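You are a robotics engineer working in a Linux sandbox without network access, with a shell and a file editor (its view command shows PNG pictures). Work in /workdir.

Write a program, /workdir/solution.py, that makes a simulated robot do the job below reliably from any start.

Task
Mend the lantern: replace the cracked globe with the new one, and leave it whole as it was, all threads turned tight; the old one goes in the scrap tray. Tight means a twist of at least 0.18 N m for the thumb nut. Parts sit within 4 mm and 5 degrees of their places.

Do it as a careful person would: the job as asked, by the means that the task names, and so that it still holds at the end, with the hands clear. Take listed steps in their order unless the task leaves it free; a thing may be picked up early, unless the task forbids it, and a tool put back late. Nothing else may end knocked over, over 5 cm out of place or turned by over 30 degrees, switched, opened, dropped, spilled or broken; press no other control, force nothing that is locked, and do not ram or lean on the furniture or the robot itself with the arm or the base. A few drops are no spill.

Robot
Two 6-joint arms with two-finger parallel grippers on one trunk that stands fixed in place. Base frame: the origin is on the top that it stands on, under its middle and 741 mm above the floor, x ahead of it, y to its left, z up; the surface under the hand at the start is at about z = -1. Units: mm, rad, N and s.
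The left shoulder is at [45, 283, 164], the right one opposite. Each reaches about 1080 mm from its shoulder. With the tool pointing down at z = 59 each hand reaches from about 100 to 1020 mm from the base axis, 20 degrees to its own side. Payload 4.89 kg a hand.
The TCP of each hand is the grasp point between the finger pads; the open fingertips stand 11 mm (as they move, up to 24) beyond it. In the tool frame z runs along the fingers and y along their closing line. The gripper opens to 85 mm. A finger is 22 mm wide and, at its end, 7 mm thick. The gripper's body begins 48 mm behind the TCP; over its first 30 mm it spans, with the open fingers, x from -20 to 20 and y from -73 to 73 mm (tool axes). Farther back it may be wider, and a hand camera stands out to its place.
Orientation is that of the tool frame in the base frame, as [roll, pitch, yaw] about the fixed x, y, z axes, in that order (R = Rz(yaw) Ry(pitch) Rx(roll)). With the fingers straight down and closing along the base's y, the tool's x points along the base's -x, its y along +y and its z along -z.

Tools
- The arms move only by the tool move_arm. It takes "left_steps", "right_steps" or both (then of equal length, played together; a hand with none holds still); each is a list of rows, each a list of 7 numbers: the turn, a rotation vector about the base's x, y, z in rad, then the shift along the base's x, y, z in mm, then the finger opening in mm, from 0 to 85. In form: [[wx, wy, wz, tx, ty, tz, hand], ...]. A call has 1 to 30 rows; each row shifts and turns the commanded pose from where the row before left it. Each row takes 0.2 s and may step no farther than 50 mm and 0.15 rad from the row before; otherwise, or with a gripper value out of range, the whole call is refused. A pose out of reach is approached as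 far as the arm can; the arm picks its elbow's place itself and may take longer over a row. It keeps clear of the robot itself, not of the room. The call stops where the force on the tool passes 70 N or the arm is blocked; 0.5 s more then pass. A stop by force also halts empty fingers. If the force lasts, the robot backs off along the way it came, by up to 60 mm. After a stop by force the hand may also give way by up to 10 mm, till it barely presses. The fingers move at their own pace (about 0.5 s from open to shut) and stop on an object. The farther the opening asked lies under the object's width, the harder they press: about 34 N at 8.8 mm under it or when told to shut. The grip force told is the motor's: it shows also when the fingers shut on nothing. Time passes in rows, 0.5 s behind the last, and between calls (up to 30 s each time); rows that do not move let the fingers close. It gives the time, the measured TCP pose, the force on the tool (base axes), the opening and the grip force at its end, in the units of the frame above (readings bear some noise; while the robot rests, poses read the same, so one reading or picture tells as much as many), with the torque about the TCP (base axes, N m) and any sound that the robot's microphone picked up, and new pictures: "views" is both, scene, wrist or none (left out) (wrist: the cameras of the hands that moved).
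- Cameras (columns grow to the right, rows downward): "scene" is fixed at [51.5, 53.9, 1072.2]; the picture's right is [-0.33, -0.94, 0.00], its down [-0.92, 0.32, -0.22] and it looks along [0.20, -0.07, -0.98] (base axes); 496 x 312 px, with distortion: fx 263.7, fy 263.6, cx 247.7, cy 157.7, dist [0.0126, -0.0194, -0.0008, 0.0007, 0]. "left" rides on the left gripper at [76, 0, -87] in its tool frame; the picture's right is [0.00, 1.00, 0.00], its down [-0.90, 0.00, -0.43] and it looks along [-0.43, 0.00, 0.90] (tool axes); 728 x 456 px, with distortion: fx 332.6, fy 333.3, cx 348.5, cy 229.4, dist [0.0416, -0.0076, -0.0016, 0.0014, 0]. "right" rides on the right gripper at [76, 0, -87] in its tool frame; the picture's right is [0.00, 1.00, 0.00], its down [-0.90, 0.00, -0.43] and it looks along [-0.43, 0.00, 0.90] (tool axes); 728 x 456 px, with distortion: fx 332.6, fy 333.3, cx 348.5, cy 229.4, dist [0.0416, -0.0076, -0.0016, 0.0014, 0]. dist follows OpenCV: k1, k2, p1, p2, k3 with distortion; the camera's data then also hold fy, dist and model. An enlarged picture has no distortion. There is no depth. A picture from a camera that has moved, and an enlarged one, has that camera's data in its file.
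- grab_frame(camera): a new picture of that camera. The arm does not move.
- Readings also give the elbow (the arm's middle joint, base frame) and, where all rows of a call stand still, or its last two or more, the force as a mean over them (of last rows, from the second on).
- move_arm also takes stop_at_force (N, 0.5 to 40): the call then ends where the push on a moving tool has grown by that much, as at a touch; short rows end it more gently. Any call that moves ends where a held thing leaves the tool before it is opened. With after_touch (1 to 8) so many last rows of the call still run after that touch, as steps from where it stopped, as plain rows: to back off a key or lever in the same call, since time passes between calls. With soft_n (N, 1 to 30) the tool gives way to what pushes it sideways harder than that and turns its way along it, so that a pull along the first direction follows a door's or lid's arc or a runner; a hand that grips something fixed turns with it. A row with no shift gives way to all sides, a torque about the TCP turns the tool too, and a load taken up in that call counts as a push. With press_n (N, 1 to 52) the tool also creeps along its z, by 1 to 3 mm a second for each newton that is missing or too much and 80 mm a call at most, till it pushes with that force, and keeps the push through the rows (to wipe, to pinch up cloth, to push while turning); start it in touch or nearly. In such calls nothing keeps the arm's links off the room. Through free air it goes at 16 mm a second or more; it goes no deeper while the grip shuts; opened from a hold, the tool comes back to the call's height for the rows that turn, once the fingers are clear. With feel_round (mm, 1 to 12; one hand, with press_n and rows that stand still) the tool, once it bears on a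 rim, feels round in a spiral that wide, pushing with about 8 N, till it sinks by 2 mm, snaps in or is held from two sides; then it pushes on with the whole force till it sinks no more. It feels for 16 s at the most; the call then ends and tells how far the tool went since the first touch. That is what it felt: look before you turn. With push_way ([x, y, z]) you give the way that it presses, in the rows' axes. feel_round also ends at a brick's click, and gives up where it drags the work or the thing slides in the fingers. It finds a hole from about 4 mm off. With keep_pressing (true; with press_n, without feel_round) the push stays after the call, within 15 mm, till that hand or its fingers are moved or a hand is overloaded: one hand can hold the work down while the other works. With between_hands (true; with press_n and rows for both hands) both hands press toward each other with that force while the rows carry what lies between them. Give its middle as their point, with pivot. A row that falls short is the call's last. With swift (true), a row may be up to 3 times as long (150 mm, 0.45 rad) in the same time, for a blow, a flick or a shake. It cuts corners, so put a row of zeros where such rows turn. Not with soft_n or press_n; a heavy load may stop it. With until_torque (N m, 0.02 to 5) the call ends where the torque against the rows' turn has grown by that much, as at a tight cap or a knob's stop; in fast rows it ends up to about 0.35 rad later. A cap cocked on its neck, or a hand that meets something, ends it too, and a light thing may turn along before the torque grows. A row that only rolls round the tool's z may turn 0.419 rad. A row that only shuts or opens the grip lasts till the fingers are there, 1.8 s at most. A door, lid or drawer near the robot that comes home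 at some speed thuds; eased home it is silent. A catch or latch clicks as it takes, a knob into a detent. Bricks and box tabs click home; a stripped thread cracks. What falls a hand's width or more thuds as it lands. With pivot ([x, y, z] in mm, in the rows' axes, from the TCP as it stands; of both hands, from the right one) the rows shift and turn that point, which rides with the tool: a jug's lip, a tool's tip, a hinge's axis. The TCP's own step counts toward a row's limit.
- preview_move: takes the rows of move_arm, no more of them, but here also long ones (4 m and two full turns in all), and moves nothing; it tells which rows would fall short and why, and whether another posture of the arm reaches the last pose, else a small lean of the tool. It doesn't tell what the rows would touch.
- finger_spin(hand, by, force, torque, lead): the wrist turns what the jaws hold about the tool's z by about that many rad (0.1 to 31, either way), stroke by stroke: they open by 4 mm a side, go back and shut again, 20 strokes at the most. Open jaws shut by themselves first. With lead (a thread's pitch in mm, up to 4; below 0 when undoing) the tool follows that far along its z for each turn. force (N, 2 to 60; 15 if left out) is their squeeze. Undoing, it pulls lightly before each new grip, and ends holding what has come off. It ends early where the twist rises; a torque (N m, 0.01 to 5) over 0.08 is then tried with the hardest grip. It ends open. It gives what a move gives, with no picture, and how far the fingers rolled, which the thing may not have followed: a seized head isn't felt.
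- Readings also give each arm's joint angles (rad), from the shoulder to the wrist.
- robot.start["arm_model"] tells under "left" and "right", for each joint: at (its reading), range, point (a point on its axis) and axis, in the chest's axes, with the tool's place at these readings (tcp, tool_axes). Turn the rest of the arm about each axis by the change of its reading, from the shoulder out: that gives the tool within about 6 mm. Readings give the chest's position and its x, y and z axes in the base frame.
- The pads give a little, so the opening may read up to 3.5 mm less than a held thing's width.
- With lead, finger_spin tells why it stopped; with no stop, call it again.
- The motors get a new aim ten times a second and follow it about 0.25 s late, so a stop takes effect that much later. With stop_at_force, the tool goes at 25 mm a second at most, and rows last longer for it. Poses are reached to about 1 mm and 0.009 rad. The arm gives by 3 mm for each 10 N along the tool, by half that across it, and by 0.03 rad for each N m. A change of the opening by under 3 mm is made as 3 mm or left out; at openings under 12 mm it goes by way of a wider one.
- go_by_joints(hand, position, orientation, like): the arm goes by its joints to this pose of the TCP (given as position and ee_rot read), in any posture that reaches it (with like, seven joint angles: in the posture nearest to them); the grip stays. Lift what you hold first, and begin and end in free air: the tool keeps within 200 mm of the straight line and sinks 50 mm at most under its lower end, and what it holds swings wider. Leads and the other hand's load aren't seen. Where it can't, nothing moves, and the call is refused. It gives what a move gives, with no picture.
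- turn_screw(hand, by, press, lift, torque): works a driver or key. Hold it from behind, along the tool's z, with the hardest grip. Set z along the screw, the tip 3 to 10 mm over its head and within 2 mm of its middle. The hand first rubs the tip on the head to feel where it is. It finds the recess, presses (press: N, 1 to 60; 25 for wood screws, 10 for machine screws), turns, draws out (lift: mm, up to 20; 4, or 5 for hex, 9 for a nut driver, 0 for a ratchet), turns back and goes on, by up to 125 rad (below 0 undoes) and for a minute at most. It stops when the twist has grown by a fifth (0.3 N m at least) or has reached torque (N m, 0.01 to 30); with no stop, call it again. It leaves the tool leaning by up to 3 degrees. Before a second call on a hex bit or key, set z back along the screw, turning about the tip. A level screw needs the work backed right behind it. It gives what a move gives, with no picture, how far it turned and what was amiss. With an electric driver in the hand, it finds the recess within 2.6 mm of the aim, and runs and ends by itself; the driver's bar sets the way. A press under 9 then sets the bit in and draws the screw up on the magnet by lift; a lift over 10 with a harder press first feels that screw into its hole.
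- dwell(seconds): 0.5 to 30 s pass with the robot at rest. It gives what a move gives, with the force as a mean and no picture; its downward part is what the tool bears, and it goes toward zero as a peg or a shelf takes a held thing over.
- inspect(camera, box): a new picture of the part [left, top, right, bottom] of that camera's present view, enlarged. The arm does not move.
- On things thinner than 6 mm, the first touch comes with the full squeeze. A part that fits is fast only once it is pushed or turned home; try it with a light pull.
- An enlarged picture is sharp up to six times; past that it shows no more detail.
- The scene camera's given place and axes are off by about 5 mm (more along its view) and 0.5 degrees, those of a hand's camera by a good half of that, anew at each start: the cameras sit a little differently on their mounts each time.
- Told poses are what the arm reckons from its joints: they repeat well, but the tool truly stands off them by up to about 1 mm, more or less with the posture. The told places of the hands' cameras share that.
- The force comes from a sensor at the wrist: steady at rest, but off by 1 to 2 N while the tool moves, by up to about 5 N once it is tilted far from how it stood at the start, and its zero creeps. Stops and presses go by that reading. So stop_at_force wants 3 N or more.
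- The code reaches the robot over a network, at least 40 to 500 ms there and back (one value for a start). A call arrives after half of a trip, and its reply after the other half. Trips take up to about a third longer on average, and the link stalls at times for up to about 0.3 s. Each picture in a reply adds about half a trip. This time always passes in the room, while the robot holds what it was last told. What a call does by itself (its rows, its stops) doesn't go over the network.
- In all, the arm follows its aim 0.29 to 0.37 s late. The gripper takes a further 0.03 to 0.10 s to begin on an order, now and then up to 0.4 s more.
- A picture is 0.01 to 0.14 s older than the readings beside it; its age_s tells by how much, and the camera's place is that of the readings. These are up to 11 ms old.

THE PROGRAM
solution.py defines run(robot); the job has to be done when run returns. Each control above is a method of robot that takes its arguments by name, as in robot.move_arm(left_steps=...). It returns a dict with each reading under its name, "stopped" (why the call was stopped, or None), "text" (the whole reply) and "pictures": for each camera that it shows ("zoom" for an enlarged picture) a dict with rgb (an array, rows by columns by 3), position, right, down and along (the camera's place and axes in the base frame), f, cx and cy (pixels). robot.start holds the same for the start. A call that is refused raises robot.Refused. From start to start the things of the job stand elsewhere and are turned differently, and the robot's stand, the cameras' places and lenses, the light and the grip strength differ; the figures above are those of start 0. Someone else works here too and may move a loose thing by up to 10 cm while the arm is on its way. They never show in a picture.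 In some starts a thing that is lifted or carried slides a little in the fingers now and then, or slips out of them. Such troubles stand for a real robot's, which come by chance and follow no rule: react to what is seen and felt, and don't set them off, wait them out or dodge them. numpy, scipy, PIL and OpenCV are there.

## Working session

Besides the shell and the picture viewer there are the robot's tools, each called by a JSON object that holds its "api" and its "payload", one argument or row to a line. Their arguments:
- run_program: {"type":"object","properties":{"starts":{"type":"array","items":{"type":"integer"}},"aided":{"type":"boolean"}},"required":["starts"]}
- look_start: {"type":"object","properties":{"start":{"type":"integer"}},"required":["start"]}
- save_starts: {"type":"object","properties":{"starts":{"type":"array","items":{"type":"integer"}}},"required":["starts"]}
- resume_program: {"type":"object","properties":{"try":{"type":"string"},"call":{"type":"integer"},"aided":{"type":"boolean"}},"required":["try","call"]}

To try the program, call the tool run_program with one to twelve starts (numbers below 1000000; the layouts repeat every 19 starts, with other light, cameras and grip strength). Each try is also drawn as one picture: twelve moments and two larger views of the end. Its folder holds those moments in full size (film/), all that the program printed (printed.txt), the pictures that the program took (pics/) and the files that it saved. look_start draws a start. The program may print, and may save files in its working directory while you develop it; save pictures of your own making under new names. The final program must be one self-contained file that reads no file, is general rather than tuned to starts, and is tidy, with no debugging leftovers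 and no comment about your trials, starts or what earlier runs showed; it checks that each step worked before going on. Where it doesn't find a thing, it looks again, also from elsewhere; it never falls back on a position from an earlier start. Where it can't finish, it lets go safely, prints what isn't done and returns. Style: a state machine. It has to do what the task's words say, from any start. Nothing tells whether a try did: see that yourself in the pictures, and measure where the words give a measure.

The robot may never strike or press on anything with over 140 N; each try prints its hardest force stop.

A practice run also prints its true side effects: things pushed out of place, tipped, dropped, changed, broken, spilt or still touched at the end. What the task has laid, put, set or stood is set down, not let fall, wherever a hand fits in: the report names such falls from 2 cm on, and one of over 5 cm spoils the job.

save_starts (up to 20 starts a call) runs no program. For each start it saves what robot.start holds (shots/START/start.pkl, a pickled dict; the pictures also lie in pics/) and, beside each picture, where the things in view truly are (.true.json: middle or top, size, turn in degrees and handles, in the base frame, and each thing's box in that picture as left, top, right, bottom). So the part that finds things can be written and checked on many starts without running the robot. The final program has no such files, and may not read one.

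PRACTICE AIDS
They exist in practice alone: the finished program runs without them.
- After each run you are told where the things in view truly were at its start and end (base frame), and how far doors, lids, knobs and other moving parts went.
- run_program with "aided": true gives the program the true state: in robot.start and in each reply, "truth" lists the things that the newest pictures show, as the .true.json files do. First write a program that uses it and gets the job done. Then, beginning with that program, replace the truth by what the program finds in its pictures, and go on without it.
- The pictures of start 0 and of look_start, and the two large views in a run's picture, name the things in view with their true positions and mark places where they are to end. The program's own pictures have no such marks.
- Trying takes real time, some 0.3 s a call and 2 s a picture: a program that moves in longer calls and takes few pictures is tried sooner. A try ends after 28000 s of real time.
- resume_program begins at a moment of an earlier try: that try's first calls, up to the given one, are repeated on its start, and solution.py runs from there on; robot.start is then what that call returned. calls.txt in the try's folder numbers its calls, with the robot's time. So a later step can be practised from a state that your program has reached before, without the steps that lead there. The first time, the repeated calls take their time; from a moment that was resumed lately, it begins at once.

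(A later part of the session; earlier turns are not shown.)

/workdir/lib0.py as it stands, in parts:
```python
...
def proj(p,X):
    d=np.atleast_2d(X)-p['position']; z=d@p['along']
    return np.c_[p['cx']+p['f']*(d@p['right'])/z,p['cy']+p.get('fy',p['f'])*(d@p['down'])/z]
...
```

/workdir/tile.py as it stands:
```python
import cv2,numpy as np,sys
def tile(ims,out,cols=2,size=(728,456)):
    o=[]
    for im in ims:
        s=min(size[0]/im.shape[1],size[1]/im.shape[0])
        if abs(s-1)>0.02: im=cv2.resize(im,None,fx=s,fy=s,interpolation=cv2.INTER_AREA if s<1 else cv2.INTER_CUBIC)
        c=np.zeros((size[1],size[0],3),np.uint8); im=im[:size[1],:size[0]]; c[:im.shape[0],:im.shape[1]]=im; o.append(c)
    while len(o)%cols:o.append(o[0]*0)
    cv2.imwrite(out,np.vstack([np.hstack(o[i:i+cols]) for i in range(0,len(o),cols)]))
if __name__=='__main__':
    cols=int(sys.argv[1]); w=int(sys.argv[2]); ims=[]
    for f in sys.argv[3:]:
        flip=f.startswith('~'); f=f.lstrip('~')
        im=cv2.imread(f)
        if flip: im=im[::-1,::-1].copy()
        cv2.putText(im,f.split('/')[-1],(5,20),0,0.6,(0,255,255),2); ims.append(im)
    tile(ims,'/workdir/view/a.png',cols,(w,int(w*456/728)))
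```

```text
STOP stopped in row 8 (right hand): the force on the tool changed by as much as was asked; the 
PUT lantern hood [166.0, 50.0, 10.0] 0 [165  50]
TAKE cracked globe
  inhand cracked globe [ 0.2  0.  41.6  0. ] 151.2 right [153.2, -79.8, 152.6] [-3.14, -0.002, -2.436] [-1.0, -0.6, 3.1] [0.01, -0.05, 0.03] 56.6 38.0 0.211
  inhand cracked globe [-0.1  0.2 48.8  1. ] 158.0 right [292.5, 153.1, 297.8] [3.136, -0.004, 1.26] [0.0, 0.2, -1.4] [-0.04, -0.01, 0.03] 56.2 36.0 2.85
STOP stopped in row 4 (right hand): the force on the tool changed by as much as was asked; the 
PUT cracked globe [293.0, 153.0, 35.0] 0 [293. 153.]
TAKE new globe
  inhand new globe [-0.7  0.1 40.8  0. ] 178.2 right [320.4, -58.5, 71.8] [3.133, -0.005, 0.129] [-0.6, -0.1, 0.4] [0.03, -0.04, 0.03] 56.6 37.4 -2.625
STOP stopped in row 8 (right hand): the force on the tool changed by as much as was asked; the 
PUT new globe [154.0, -80.0, 111.0] 0 [153. -80.]
TAKE lantern hood
  inhand lantern hood [ 0.5 -0.  23.7  0. ] 203.2 right [166.0, 49.4, 33.7] [-3.141, -0.002, 1.47] [-0.6, 0.0, 0.2] [0.03, -0.08, 0.01] 41.4 37.7 2.738
STOP stopped in row 8 (right hand): the force on the tool changed by as much as was asked; the 
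PUT lantern hood [164.0, 50.0, 10.0] 0 [165  50]
TAKE thumb nut
  inhand thumb nut [  4.9  -1.4 279.7   0. ] 225.5 right [123.7, 112.9, 280.7] [-3.14, -0.002, 1.735] [-0.1, 0.3, 0.2] [-0.03, -0.02, 0.02] 0.0 30.2 2.606
PUT thumb nut [121.0, 118.0, 1.0] 0 [120 125]

start 7: the program ran to its end; ended at 250 s after 139 calls; force stops 1, the hardest at 87 N; side effects: wl cracked on the floor; wl cracked was dropped, not set down; picture: runs/012_start7/film.png
truly, at the start (base frame, mm): hire lantern middle [203.0, 98.0, 93.0], turned -119.0 degrees; new globe middle [205.0, -189.0, 29.0], turned 165.0 degrees; lantern hood middle [203.0, 98.0, 164.0], turned -119.0 degrees; thumb nut middle [203.0, 98.0, 189.0], turned -119.0 degrees; scrap tray inside top [186.0, 275.0, -4.0], turned -76.0 degrees; lantern leaflet middle [480.0, 0.0, 125.0], turned -80.0 degrees
truly, at the end (base frame, mm): hire lantern middle [203.0, 98.0, 93.0], turned -119.0 degrees; new globe middle [205.0, -189.0, 29.0], turned 165.0 degrees; lantern hood middle [163.0, -40.0, 9.0], turned -165.0 degrees; thumb nut middle [284.0, -40.0, 0.0], turned 86.0 degrees; scrap tray inside top [188.0, 277.0, -4.0], turned -75.0 degrees; lantern leaflet middle [480.0, 0.0, 125.0], turned -80.0 degrees; scrap tray middle [188.0, 277.0, 7.0], turned -75.0 degrees
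 -1.1] [-0.02, 0.02, 0.01] 28.0 38.9 -2.812
[0.1, 0.2, -1.1][0.1, 0.5, -1.1][0.0, 0.0, -1.3]STOP stopped in row 8 (right hand): the force on the tool changed by as much as was asked; the 
PUT thumb nut [284.0, -40.0, 0.0] 0 [285 -40]
TAKE lantern hood
  inhand lantern hood [-0.   0.1 23.1  0. ] 130.5 right [203.1, 97.9, 187.1] [3.141, -0.002, -2.442] [0.1, 0.3, -0.5] [-0.09, 0.03, 0.02] 42.0 39.2 0.349
STOP stopped in row 8 (right hand): the force on the tool changed by as much as was asked; the 
PUT lantern hood [165.0, -39.0, 9.0] 0 [165 -40]
TAKE cracked globe
  inhand cracked globe [ 0.2  0.1 41.7  0. ] 155.1 right [203.2, 98.0, 150.7] [3.14, 0.002, -2.438] [0.2, -0.3, -0.6] [0.03, 0.02, 0.0] 56.8 38.4 0.346
  inhand cracked globe [-10.1  -0.1  39.1  23. ] 161.4 right [190.8, 233.7, 298.9] [3.136, 0.018, 1.67] [2.6, -6.3, 2.6] [-0.33, -0.06, 0.1] 56.3 38.1 2.648
  MOVED 168.1 cracked globe [192. 223. 260.] [ 62. 225.  22.] 92 [193.9, 233.6, 297.4]
  SOUND heard thud
PUT cracked globe [62.0, 225.0, 22.0] 92 [186. 275.]
STOP stopped in row 1 (right hand): the force on the tool passed its limit at 87 N (the reading
stopped in row 1 (right hand): the force on the tool passed its limit at 87 N (the readings are from after the stop) (hand on the other arm); the commanded pose is now the measured one
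  SOUND heard thud, thud
TAKE new globe
  inhand new globe [ 179.1 -354.9  382.3    0. ] 182.0 left [337.1, 186.2, 411.1] [-3.141, 0.0, -3.013] [0.0, 0.3, 0.1] [-0.05, -0.01, -0.01] 0.0 31.4 0.452
  inhand new globe [ 178.9 -355.1  367.2    0. ] 183.0 left [336.9, 186.3, 396.0] [-3.141, 0.0, -3.013] [-0.5, 0.0, 0.2] [0.0, -0.09, 0.03] 0.0 31.0 0.452
  inhand new globe [ 133.2 -374.9  366.7    0. ] 184.2 left [336.9, 186.2, 395.9] [-3.142, 0.0, -3.138] [-0.3, 0.1, 0.3] [0.0, -0.09, 0.0] 0.0 31.2 0.326
PUT new globe [205.0, -189.0, 29.0] 0 [203.  98.]
TAKE lantern hood
  inhand lantern hood [ 0.8 -0.5 22.7  0. ] 208.3 right [164.8, -39.1, 31.7] [3.14, 0.001, -1.834] [0.3, -0.1, -0.4] [0.01, 0.02, 0.02] 41.7 38.8 -0.353
STOP stopped in row 8 (right hand): the force on the tool changed by as much as was asked; the 
PUT lantern hood [163.0, -40.0, 9.0] 0 [165 -40]
TAKE thumb nut
  inhand thumb nut [ 0.   0.4 19.3  0. ] 234.2 right [284.3, -39.8, 19.3] [-3.14, 0.001, -1.046] [0.3, 0.2, -0.5] [-0.07, 0.03, -0.01] 28.0 38.7 -1.367
STOP stopped in row 8 (right hand): the force on the tool changed by as much as was asked; the 
PUT thumb nut [284.0, -40.0, 0.0] 0 [285 -40]

start 8: the program ran to its end; ended at 264 s after 138 calls; force stops 1, the hardest at 111 N; side effects: none; picture: runs/012_start8/film.png
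truly, at the start (base frame, mm): hire lantern middle [287.0, -173.0, 94.0], turned 176.0 degrees; new globe middle [55.0, -138.0, 30.0], turned -141.0 degrees; lantern hood middle [287.0, -173.0, 165.0], turned 176.0 degrees; thumb nut middle [287.0, -173.0, 190.0], turned 176.0 degrees; scrap tray inside top [300.0, 131.0, -3.0], turned -104.0 degrees; lantern leaflet middle [469.0, -204.0, 125.0], turned -102.0 degrees; enamel mug middle [537.0, -668.0, 33.0], turned -98.0 degrees; scrap tray middle [300.0, 131.0, 8.0], turned -104.0 degrees
truly, at the end (base frame, mm): hire lantern middle [287.0, -173.0, 94.0], turned 176.0 degrees; new globe middle [55.0, -138.0, 30.0], turned -141.0 degrees; lantern hood middle [125.0, 131.0, 10.0], turned 74.0 degrees; thumb nut middle [195.0, -40.0, 1.0], turned 11.0 degrees; cracked globe middle [300.0, 132.0, 34.0], turned 47.0 degrees; scrap tray inside top [300.0, 131.0, -3.0], turned -104.0 degrees; scrap tray middle [300.0, 131.0, 8.0], turned -104.0 degrees; lantern leaflet middle [469.0, -204.0, 125.0], turned -102.0 degrees
-0.288
STOP stopped in row 8 (right hand): the force on the tool changed by as much as was asked; the 
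PUT cracked globe [300.0, 132.0, 34.0] 0 [300. 131.]
TAKE new globe
  inhand new globe [ 52.6 -40.8 295.8   0. ] 198.8 left [113.1, -105.4, 325.8] [3.142, 0.0, 2.991] [0.0, -0.1, 0.0] [0.03, 0.01, 0.0] 0.0 28.3 1.063
  inhand new globe [ 52.4 -40.6 283.3   0. ] 200.2 left [112.9, -105.6, 313.3] [3.142, 0.0, 2.991] [-0.1, 0.0, 0.3] [0.0, -0.02, 0.02] 0.0 28.5 1.063
  inhand new globe [ 58.  -31.7 283.4   0. ] 201.3 left [112.9, -105.6, 313.3] [-3.14, 0.0, -3.138] [-0.5, 0.0, 0.3] [0.01, -0.07, 0.01] 0.0 28.3 1.216
  inhand new globe [231.8  35.  268.7   0. ] 203.4 left [287.7, -172.5, 298.0] [-3.141, -0.003, -3.14] [-0.5, -0.5, -0.1] [0.06, -0.07, 0.0] 0.0 28.4 0.991
STOP stopped in row 6 (left hand): the force on the tool passed its limit at 111 N (the reading
  inhand new globe [232.8  37.8 187.1   0. ] 206.6 left [286.2, -173.1, 219.6] [-3.129, 0.009, -3.14] [0.5, -2.1, 4.6] [0.01, -0.06, 0.0] 0.0 25.9 0.995
stopped in row 6 (left hand): the force on the tool passed its limit at 111 N (the readings are from after the stop); the commanded pose is now the measured one
STOP stopped in row 3 (left hand): the force on the tool changed by as much as was asked; the c
PUT new globe [55.0, -138.0, 30.0] 0 [ 287. -173.]
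TAKE lantern hood
  inhand lantern hood [ 10.8  -1.3 287.5   0. ] 228.1 right [131.9, 121.8, 297.5] [-3.14, -0.002, 2.061] [-1.1, 0.8, 0.1] [-0.09, -0.17, -0.01] 0.0 28.8 2.272
  inhand lantern hood [  6.3   8.9 288.2   0. ] 230.9 right [131.9, 121.7, 298.2] [3.14, -0.002, -3.14] [-0.3, 0.6, -0.5] [-0.07, -0.06, -0.01] 0.0 28.9 1.189
  inhand lantern hood [  6.1   9.2 285.8   0. ] 234.2 right [131.7, 121.9, 295.8] [3.142, -0.002, 3.14] [-1.0, 0.4, 0.1] [-0.03, -0.14, -0.01] 0.0 28.6 1.192
  inhand lantern hood [  6.1   9.3 283.6   0. ] 236.8 right [131.7, 121.8, 293.6] [3.142, -0.002, 3.14] [-1.0, 0.0, 0.0] [-0.01, -0.13, -0.01] 0.0 28.3 1.192
PUT lantern hood [125.0, 131.0, 10.0] 0 [120 140]
TAKE thumb nut
  inhand thumb nut [-0.   0.6 19.9  0. ] 248.9 right [194.9, -39.6, 20.9] [-3.141, 0.003, 3.131] [-1.4, 1.1, 1.1] [-0.16, -0.18, -0.01] 27.6 36.0 0.902
  inhand thumb nut [ 0.8 -0.2 21.9  0. ] 251.8 right [194.8, -39.8, 257.9] [-3.141, 0.002, 3.133] [-0.6, 1.0, -0.6] [-0.12, -0.09, -0.04] 27.3 36.0 0.902
STOP stopped in row 7 (right hand): the force on the tool changed by as much as was asked; the 
PUT thumb nut [195.0, -40.0, 1.0] 0 [195 -40]

start 9: the program ran to its end; ended at 243 s after 133 calls; force stops 1, the hardest at 115 N; side effects: none; picture: runs/012_start9/film.png
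truly, at the start (base frame, mm): hire lantern middle [186.0, -14.0, 92.0], turned -118.0 degrees; new globe middle [391.0, 66.0, 28.0], turned 93.0 degrees; lantern hood middle [186.0, -14.0, 162.0], turned -118.0 degrees; thumb nut middle [186.0, -14.0, 187.0], turned -118.0 degrees; scrap tray inside top [339.0, 232.0, -6.0], turned -102.0 degrees; lantern leaflet middle [604.0, -70.0, 123.0], turned -100.0 degrees
truly, at the end (base frame, mm): hire lantern middle [186.0, -14.0, 92.0], turned -118.0 degrees; new globe middle [389.0, 69.0, 28.0], turned 90.0 degrees; lantern hood middle [137.0, 133.0, 7.0], turned 122.0 degrees; thumb nut middle [315.0, -205.0, -2.0], turned 104.0 degrees; cracked globe middle [339.0, 232.0, 32.0], turned 95.0 degrees; scrap tray inside top [339.0, 232.0, -6.0], turned -102.0 degrees; lantern leaflet middle [604.0, -70.0, 123.0], turned -100.0 degrees
 84.5] [-3.141, -0.003, 1.292] [-0.4, -1.1, -0.3] [0.14, -0.03, -0.01] 56.4 38.7 2.826
STOP stopped in row 5 (right hand): the force on the tool changed by as much as was asked; the 
PUT cracked globe [339.0, 232.0, 32.0] 0 [339. 232.]
TAKE new globe
  inhand new globe [-0.7  0.1 40.6  0. ] 180.9 right [390.5, 66.3, 68.6] [-3.142, -0.002, 0.37] [-0.8, -1.2, -0.4] [0.16, -0.09, 0.01] 56.8 38.2 -2.766
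STOP stopped in row 6 (right hand): the held thing left the tool; the commanded pose is now the
  inhand new globe [ -0.   -2.7 163.4   0. ] 182.7 right [390.4, 66.4, 191.4] [-3.14, 0.002, 0.37] [-0.4, -0.9, -0.6] [0.14, -0.04, -0.02] 0.0 31.8 -2.768
stopped in row 6 (right hand): the held thing left the tool; the commanded pose is now the measured one
  inhand new globe [  2.1   3.5 163.1   0. ] 185.9 right [390.3, 66.1, 191.1] [-3.138, 0.005, 3.141] [-0.9, -1.2, -1.0] [0.17, -0.11, -0.01] 0.0 31.5 0.745
  inhand new globe [-203.    82.1  266.9    0. ] 188.1 right [186.0, -13.6, 294.8] [3.14, 0.0, -3.141] [-0.3, -0.2, 0.4] [0.04, -0.04, -0.01] 0.0 31.1 0.948
STOP stopped in row 6 (right hand): the force on the tool passed its limit at 115 N (the readin
  inhand new globe [-202.3   81.   190.7    0. ] 191.2 right [186.1, -14.0, 217.2] [3.133, 0.004, -3.14] [-1.6, -2.2, 5.8] [0.13, -0.06, -0.01] 0.0 28.7 0.948
stopped in row 6 (right hand): the force on the tool passed its limit at 115 N (the readings are from after the stop); the commanded pose is now the measured one
STOP stopped in row 3 (right hand): the force on the tool changed by as much as was asked; the 
PUT new globe [389.0, 69.0, 28.0] 0 [186. -14.]
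TAKE lantern hood
  inhand lantern hood [  2.2  -0.7 157.3   0. ] 203.8 right [138.0, 131.3, 164.3] [3.14, 0.002, 1.892] [-0.5, -0.8, -0.3] [0.12, -0.06, -0.01] 0.0 31.0 2.436
  inhand lantern hood [  2.1  -0.6 226.9   0. ] 205.4 right [137.9, 131.1, 233.9] [3.14, 0.0, 1.894] [-0.1, -0.1, -1.0] [0.02, 0.0, -0.01] 0.0 31.1 2.436
  inhand lantern hood [-1.600e+00  1.000e-01  1.564e+02  0.000e+00] 210.0 right [136.1, 134.5, 163.4] [-3.142, 0.001, 2.007] [-0.4, -0.5, 0.5] [0.07, -0.05, 0.0] 0.0 31.6 2.328
PUT lantern hood [137.0, 133.0, 7.0] 0 [135 140]
TAKE thumb nut
  inhand thumb nut [-0.2 -0.  19.5  1. ] 227.2 right [314.1, -205.3, 17.5] [-3.138, 0.004, -0.97] [-0.4, -0.8, 0.0] [0.11, -0.1, 0.0] 27.6 38.7 -1.888
STOP stopped in row 8 (right hand): the force on the tool changed by as much as was asked; the 
PUT thumb nut [315.0, -205.0, -2.0] 0 [ 315 -205]

start 10: the program ran to its end; ended at 241 s after 138 calls; force stops 1, the hardest at 111 N; side effects: none; picture: runs/012_start10/film.png
truly, at the start (base frame, mm): hire lantern middle [368.0, -61.0, 101.0], turned -103.0 degrees; new globe middle [221.0, -178.0, 37.0], turned -173.0 degrees; lantern hood middle [368.0, -61.0, 171.0], turned -103.0 degrees; thumb nut middle [368.0, -61.0, 196.0], turned -103.0 degrees; cracked globe middle [368.0, -61.0, 117.0], turned -103.0 degrees; scrap tray inside top [336.0, 151.0, 3.0], turned -100.0 degrees; lantern leaflet middle [547.0, -81.0, 132.0], turned -98.0 degrees
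truly, at the end (base frame, mm): hire lantern middle [368.0, -61.0, 101.0], turned -103.0 degrees; new globe middle [221.0, -178.0, 37.0], turned -173.0 degrees; lantern hood middle [135.0, 140.0, 16.0], turned 175.0 degrees; thumb nut middle [195.0, 5.0, 7.0], turned 133.0 degrees; cracked globe middle [336.0, 151.0, 41.0], turned 136.0 degrees; scrap tray inside top [336.0, 151.0, 3.0], turned -100.0 degrees; scrap tray middle [336.0, 151.0, 14.0], turned -100.0 degrees; lantern leaflet middle [547.0, -81.0, 132.0], turned -98.0 degrees
d lantern hood [-0.4  0.2 23.4  0. ] 124.0 right [367.8, -61.4, 194.4] [3.141, 0.002, -2.434] [0.6, -0.5, 0.7] [0.07, 0.09, 0.01] 41.6 34.6 -0.133
STOP stopped in row 8 (right hand): the force on the tool changed by as much as was asked; the 
PUT lantern hood [135.0, 140.0, 16.0] 0 [135 140]
TAKE cracked globe
  inhand cracked globe [ 0.1  0.1 41.4  0. ] 149.5 right [367.8, -62.0, 158.4] [-3.136, 0.005, -2.447] [0.4, -0.2, 0.9] [0.04, 0.07, 0.02] 56.4 34.7 -0.12
STOP stopped in row 8 (right hand): the force on the tool changed by as much as was asked; the 
PUT cracked globe [336.0, 151.0, 41.0] 0 [336. 151.]
TAKE new globe
  inhand new globe [  0.7   0.4 145.5   0. ] 181.7 left [221.7, -177.3, 182.5] [-3.138, -0.002, -2.468] [0.3, -0.3, 0.9] [0.06, 0.07, 0.01] 0.0 26.7 1.761
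  inhand new globe [2.000e-01 9.000e-01 2.666e+02 0.000e+00] 183.5 left [221.5, -177.5, 303.6] [-3.138, -0.002, -2.468] [-0.2, -0.1, 0.3] [0.01, -0.03, 0.0] 0.0 26.8 1.761
  inhand new globe [ 145.8 -117.3  267.6    0. ] 186.7 left [367.8, -60.8, 304.1] [-3.14, -0.002, 3.138] [0.5, -0.5, 0.1] [0.06, 0.08, 0.0] 0.0 26.6 0.759
  inhand new globe [ 148.9 -118.   265.2    0. ] 187.7 left [367.6, -60.9, 303.9] [3.135, 0.006, -3.136] [-0.1, -0.4, 0.2] [0.04, 0.01, 0.0] 0.0 26.8 0.773
STOP stopped in row 6 (left hand): the force on the tool passed its limit at 111 N (the reading
  inhand new globe [ 149.  -115.2  187.7    0. ] 189.6 left [367.9, -61.2, 225.3] [-3.138, 0.007, -3.135] [0.9, -1.3, 3.3] [0.03, 0.03, 0.01] 0.0 24.7 0.773
stopped in row 6 (left hand): the force on the tool passed its limit at 111 N (the readings are from after the stop); the commanded pose is now the measured one
STOP stopped in row 3 (left hand): the force on the tool changed by as much as was asked; the c
PUT new globe [221.0, -178.0, 37.0] 0 [368. -61.]
TAKE lantern hood
  inhand lantern hood [  7.7   3.  253.2   0. ] 208.2 right [139.2, 133.0, 269.2] [-3.14, 0.0, 2.431] [0.0, -0.1, 0.6] [0.0, 0.01, 0.02] 0.0 25.3 1.897
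  inhand lantern hood [  4.2   7.4 251.8   0. ] 210.5 right [139.2, 133.0, 267.8] [-3.14, 0.0, 3.141] [0.4, -0.5, 0.7] [0.1, 0.05, 0.0] 0.0 24.7 1.187
PUT lantern hood [135.0, 140.0, 16.0] 0 [135 140]
TAKE thumb nut
  inhand thumb nut [-0.5 -0.4 19.3  0. ] 226.4 right [195.7, 5.5, 26.3] [3.14, -0.002, 2.77] [0.0, -0.3, 0.3] [0.02, 0.03, 0.02] 27.9 34.4 1.328
STOP stopped in row 8 (right hand): the force on the tool changed by as much as was asked; the 
PUT thumb nut [195.0, 5.0, 7.0] 0 [195   5]

start 12: the program ran to its end; ended at 240 s after 138 calls; force stops 0; side effects: none; picture: runs/012_start12/film.png
truly, at the start (base frame, mm): hire lantern middle [330.0, -117.0, 98.0], turned -106.0 degrees; new globe middle [348.0, -302.0, 34.0], turned 84.0 degrees; lantern hood middle [330.0, -117.0, 169.0], turned -106.0 degrees; thumb nut middle [330.0, -117.0, 194.0], turned -106.0 degrees; scrap tray inside top [310.0, 99.0, 1.0], turned -92.0 degrees; lantern leaflet middle [636.0, -249.0, 129.0], turned -106.0 degrees; enamel mug middle [703.0, -636.0, 37.0], turned -86.0 degrees
truly, at the end (base frame, mm): hire lantern middle [330.0, -117.0, 98.0], turned -106.0 degrees; new globe middle [330.0, -116.0, 114.0], turned 106.0 degrees; lantern hood middle [120.0, 141.0, 14.0], turned 163.0 degrees; thumb nut middle [165.0, -100.0, 5.0], turned 138.0 degrees; cracked globe middle [311.0, 99.0, 38.0], turned 128.0 degrees; scrap tray inside top [310.0, 99.0, 1.0], turned -92.0 degrees; scrap tray middle [310.0, 99.0, 12.0], turned -92.0 degrees
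28, -97.0, -106.0), (-0.17, -91.0, -106.0), (-0.09, -85.0, -106.0), (-0.04, -79.0, -106.0), (0.0, -73.0, -106.0), (-0.01, -68.0, -106.0), (-0.03, -62.0, -106.0)]
nut 203.0 -106.0
  inhand thumb nut [-0.   0.2 19.7  0. ] 91.7 right [330.0, -116.8, 219.7] [-3.14, 0.0, 0.167] [0.7, -0.4, 0.5] [0.07, 0.13, 0.01] 27.9 39.1 -2.803
[0.7, -0.4, 0.5][1.1, -0.6, -0.6][1.0, 0.1, -0.5]STOP stopped in row 8 (right hand): the force on the tool changed by as much as was asked; the 
PUT thumb nut [165.0, -100.0, 5.0] 0 [ 165 -100]
TAKE lantern hood
  inhand lantern hood [ 0.9 -0.6 23.4  0. ] 118.4 right [330.1, -116.9, 192.4] [-3.133, 0.003, -2.433] [0.8, 0.1, 0.3] [-0.04, 0.11, 0.0] 41.2 38.9 -0.197
STOP stopped in row 8 (right hand): the force on the tool changed by as much as was asked; the 
PUT lantern hood [120.0, 141.0, 14.0] 0 [120 140]
TAKE cracked globe
  inhand cracked globe [-0.3  0.  42.5  0. ] 144.2 right [330.5, -118.1, 156.5] [-3.135, 0.003, -2.438] [-0.5, 0.0, 2.3] [0.02, 0.01, 0.0] 56.8 38.8 -0.195
STOP stopped in row 8 (right hand): the force on the tool changed by as much as was asked; the 
PUT cracked globe [311.0, 99.0, 38.0] 0 [310.  99.]
TAKE new globe
  inhand new globe [-1.3  0.2 42.4  0. ] 178.0 left [348.0, -303.1, 76.4] [-3.135, -0.005, -1.477] [-0.1, -0.3, 1.9] [0.02, -0.1, 0.0] 56.8 38.5 2.686
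STOP stopped in row 8 (left hand): the force on the tool changed by as much as was asked; the c
PUT new globe [330.0, -116.0, 114.0] 0 [ 330. -117.]
TAKE lantern hood
  inhand lantern hood [2.15e+01 1.00e-01 2.89e+02 0.00e+00] 208.0 right [132.8, 124.4, 303.0] [3.14, 0.002, 2.253] [0.8, 0.1, 0.3] [-0.03, 0.12, 0.0] 0.0 31.0 2.08
  inhand lantern hood [2.140e+01 2.000e-01 2.856e+02 0.000e+00] 208.9 right [132.6, 124.4, 299.6] [3.14, 0.002, 2.253] [1.1, -0.2, -0.2] [0.02, 0.17, -0.01] 0.0 31.6 2.08
  inhand lantern hood [ 13.   16.2 285.5   0. ] 210.2 right [132.5, 124.4, 299.5] [3.14, 0.002, -3.138] [1.0, 0.5, -0.1] [-0.09, 0.15, 0.02] 0.0 30.8 1.189
  inhand lantern hood [ 13.3  16.5 281.5   0. ] 215.2 right [132.7, 124.1, 295.5] [3.14, 0.002, -3.141] [0.7, -0.1, 0.4] [0.02, 0.12, 0.01] 0.0 31.6 1.194
PUT lantern hood [120.0, 141.0, 14.0] 0 [120 140]
TAKE thumb nut
  inhand thumb nut [ 0.4  0.5 19.7  0. ] 226.3 right [165.4, -99.7, 24.7] [3.136, -0.005, 3.039] [1.1, 0.2, 0.0] [-0.03, 0.17, 0.0] 27.9 38.7 0.942
STOP stopped in row 8 (right hand): the force on the tool changed by as much as was asked; the 
PUT thumb nut [165.0, -100.0, 5.0] 0 [ 165 -100]
```

```bash
cd /workdir; for d in runs/012_*; do echo $d $(grep -E "^grip" $d/printed.txt | cut -c1-140) $(grep -E "^nut" $d/printed.txt); grep -E "MOVED|left the tool" $d/printed.txt | grep -v ^STOP | cut -c1-110; done
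cat > ov.py <<'EOF'
import pickle,numpy as np,cv2
from lib0 import proj
from tile import tile
def seg(a,b,r,n): return [(np.array(a)+(np.array(b)-np.array(a))*t,r) for t in np.linspace(0,1,n)]
S=seg((-15,0,20),(-15,0,50),55,2)+seg((-90,0,100),(35,0,100),30,4)+seg((20,0,100),(-190,0,900),22,14)
ims=[]
for i in(11,13,2,3,23,45):
    p=pickle.load(open(f'shots/{i}/start.pkl','rb'))['pictures']['scene']
    im=cv2.resize(p['rgb'][:,:,::-1],None,fx=2,fy=2)
    for c,r in S:
        u=proj(p,c)[0]*2; z=(c-p['position'])@p['along']
        if z>50: cv2.circle(im,(int(u[0]),int(u[1])),int(2*r*p['f']/z),(0,255,255),1)
    ims.append(im)
tile(ims,'view/a.png',3,(560,352))
EOF
python3 ov.py
```

```text
runs/012_start0 grip 34.0 [1.0, 0.2, 1.1] [(-0.33, -159.0, -162.0), (-0.28, -157.0, -162.0), (-0.2, -157.0, -162.0), (-0.24, -157.0, -161.0), (-0.31, -154.0 nut 203.0 -159.0
runs/012_start1 grip 44.7 [0.2, -0.1, 0.7] [(-0.37, -141.0, -141.0), (-0.34, -136.0, -141.0), (-0.27, -130.0, -141.0), (-0.19, -124.0, -141.0), (-0.09, -118 nut 203.0 -140.0
runs/012_start10 grip 34.5 [0.3, -0.4, 0.8] [(-0.18, -103.0, -103.0), (-0.23, -103.0, -103.0), (-0.31, -101.0, -103.0), (-0.3, -96.0, -103.0), (-0.2, -90.0, nut 203.0 -103.0
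runs/012_start12 grip 38.4 [0.6, -0.2, -0.1] [(-0.29, -104.0, -106.0), (-0.18, -104.0, -106.0), (-0.32, -102.0, -106.0), (-0.28, -97.0, -106.0), (-0.17, -91. nut 203.0 -106.0
runs/012_start2 grip 37.6 [0.1, 0.4, 0.4] [(-0.28, -129.0, -129.0), (-0.35, -126.0, -129.0), (-0.29, -121.0, -129.0), (-0.21, -115.0, -129.0), (-0.1, -109.0 nut 203.0 -128.0
  MOVED 167.7 cracked globe [273. 269. 122.] [273. 269.  41.] 0 [279.8, 267.8, 161.0]
  MOVED 242.1 thumb nut [210. -85.   8.] [259. -20.   8.] 0 [210.2, -85.0, 27.1]
runs/012_start3 grip 45.0 [-0.7, -0.5, -0.1] [(-0.2, -110.0, -110.0), (-0.38, -110.0, -110.0), (-0.06, -105.0, -110.0), (-0.23, -99.0, -109.0), (-0.19, -93. nut 203.0 -108.0
  MOVED 130.2 lantern hood [135. 134. 146.] [135. 134.   8.] 0 [136.0, 132.7, 168.8]
runs/012_start4 grip 39.1 [-1.0, -0.4, -0.7] [(-0.15, -142.0, -142.0), (-0.35, -142.0, -142.0), (-0.33, -137.0, -142.0), (-0.24, -131.0, -142.0), (-0.17, -1 nut 203.0 -142.0
  MOVED 187.0 cracked globe [213. 146. 104.] [220. 153.  38.] 0 [213.1, 146.1, 145.2]
runs/012_start5 grip 37.0 [0.1, 0.4, 0.6] [(-0.33, -81.0, -84.0), (-0.26, -80.0, -84.0), (-0.19, -80.0, -84.0), (-0.29, -80.0, -84.0), (-0.31, -76.0, -84.0) nut 203.0 -83.0
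  MOVED 184.6 cracked globe [214. 207. 164.] [214. 210.  35.] 0 [213.0, 206.6, 214.6]
runs/012_start6 grip 38.2 [-0.1, 0.4, -0.5] [(-0.21, -77.0, -78.0), (-0.32, -72.0, -78.0), (-0.22, -66.0, -78.0), (-0.14, -60.0, -78.0), (-0.07, -54.0, -78. nut 203.0 -77.0
stopped in row 6 (right hand): the held thing left the tool; the commanded pose is now the measured one
runs/012_start7 grip 38.8 [0.6, 0.2, 0.0] [(-0.25, -119.0, -119.0), (-0.18, -119.0, -119.0), (-0.36, -119.0, -119.0), (-0.35, -114.0, -119.0), (-0.25, -108. nut 203.0 -119.0
  MOVED 168.1 cracked globe [192. 223. 260.] [ 62. 225.  22.] 92 [193.9, 233.6, 297.4]
runs/012_start8 grip 35.8 [-0.5, -0.3, -0.1] [(-0.13, 176.0, 176.0), (-0.24, 176.0, 176.0), (-0.3, 179.0, 176.0), (-0.29, -177.0, 176.0), (-0.23, -173.0, 17 nut 203.0 176.0
  MOVED 149.2 lantern hood [125. 131. 109.] [125. 131.  10.] 0 [125.3, 130.7, 133.4]
runs/012_start9 grip 38.7 [-0.2, -0.8, 0.7] [(-0.36, -117.0, -118.0), (-0.32, -112.0, -118.0), (-0.22, -105.0, -118.0), (-0.14, -100.0, -118.0), (-0.07, -94 nut 203.0 -118.0
  MOVED 139.8 lantern hood [137. 133. 144.] [137. 133.   7.] 0 [137.1, 132.6, 167.4]
stopped in row 6 (right hand): the held thing left the tool; the commanded pose is now the measured one
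```

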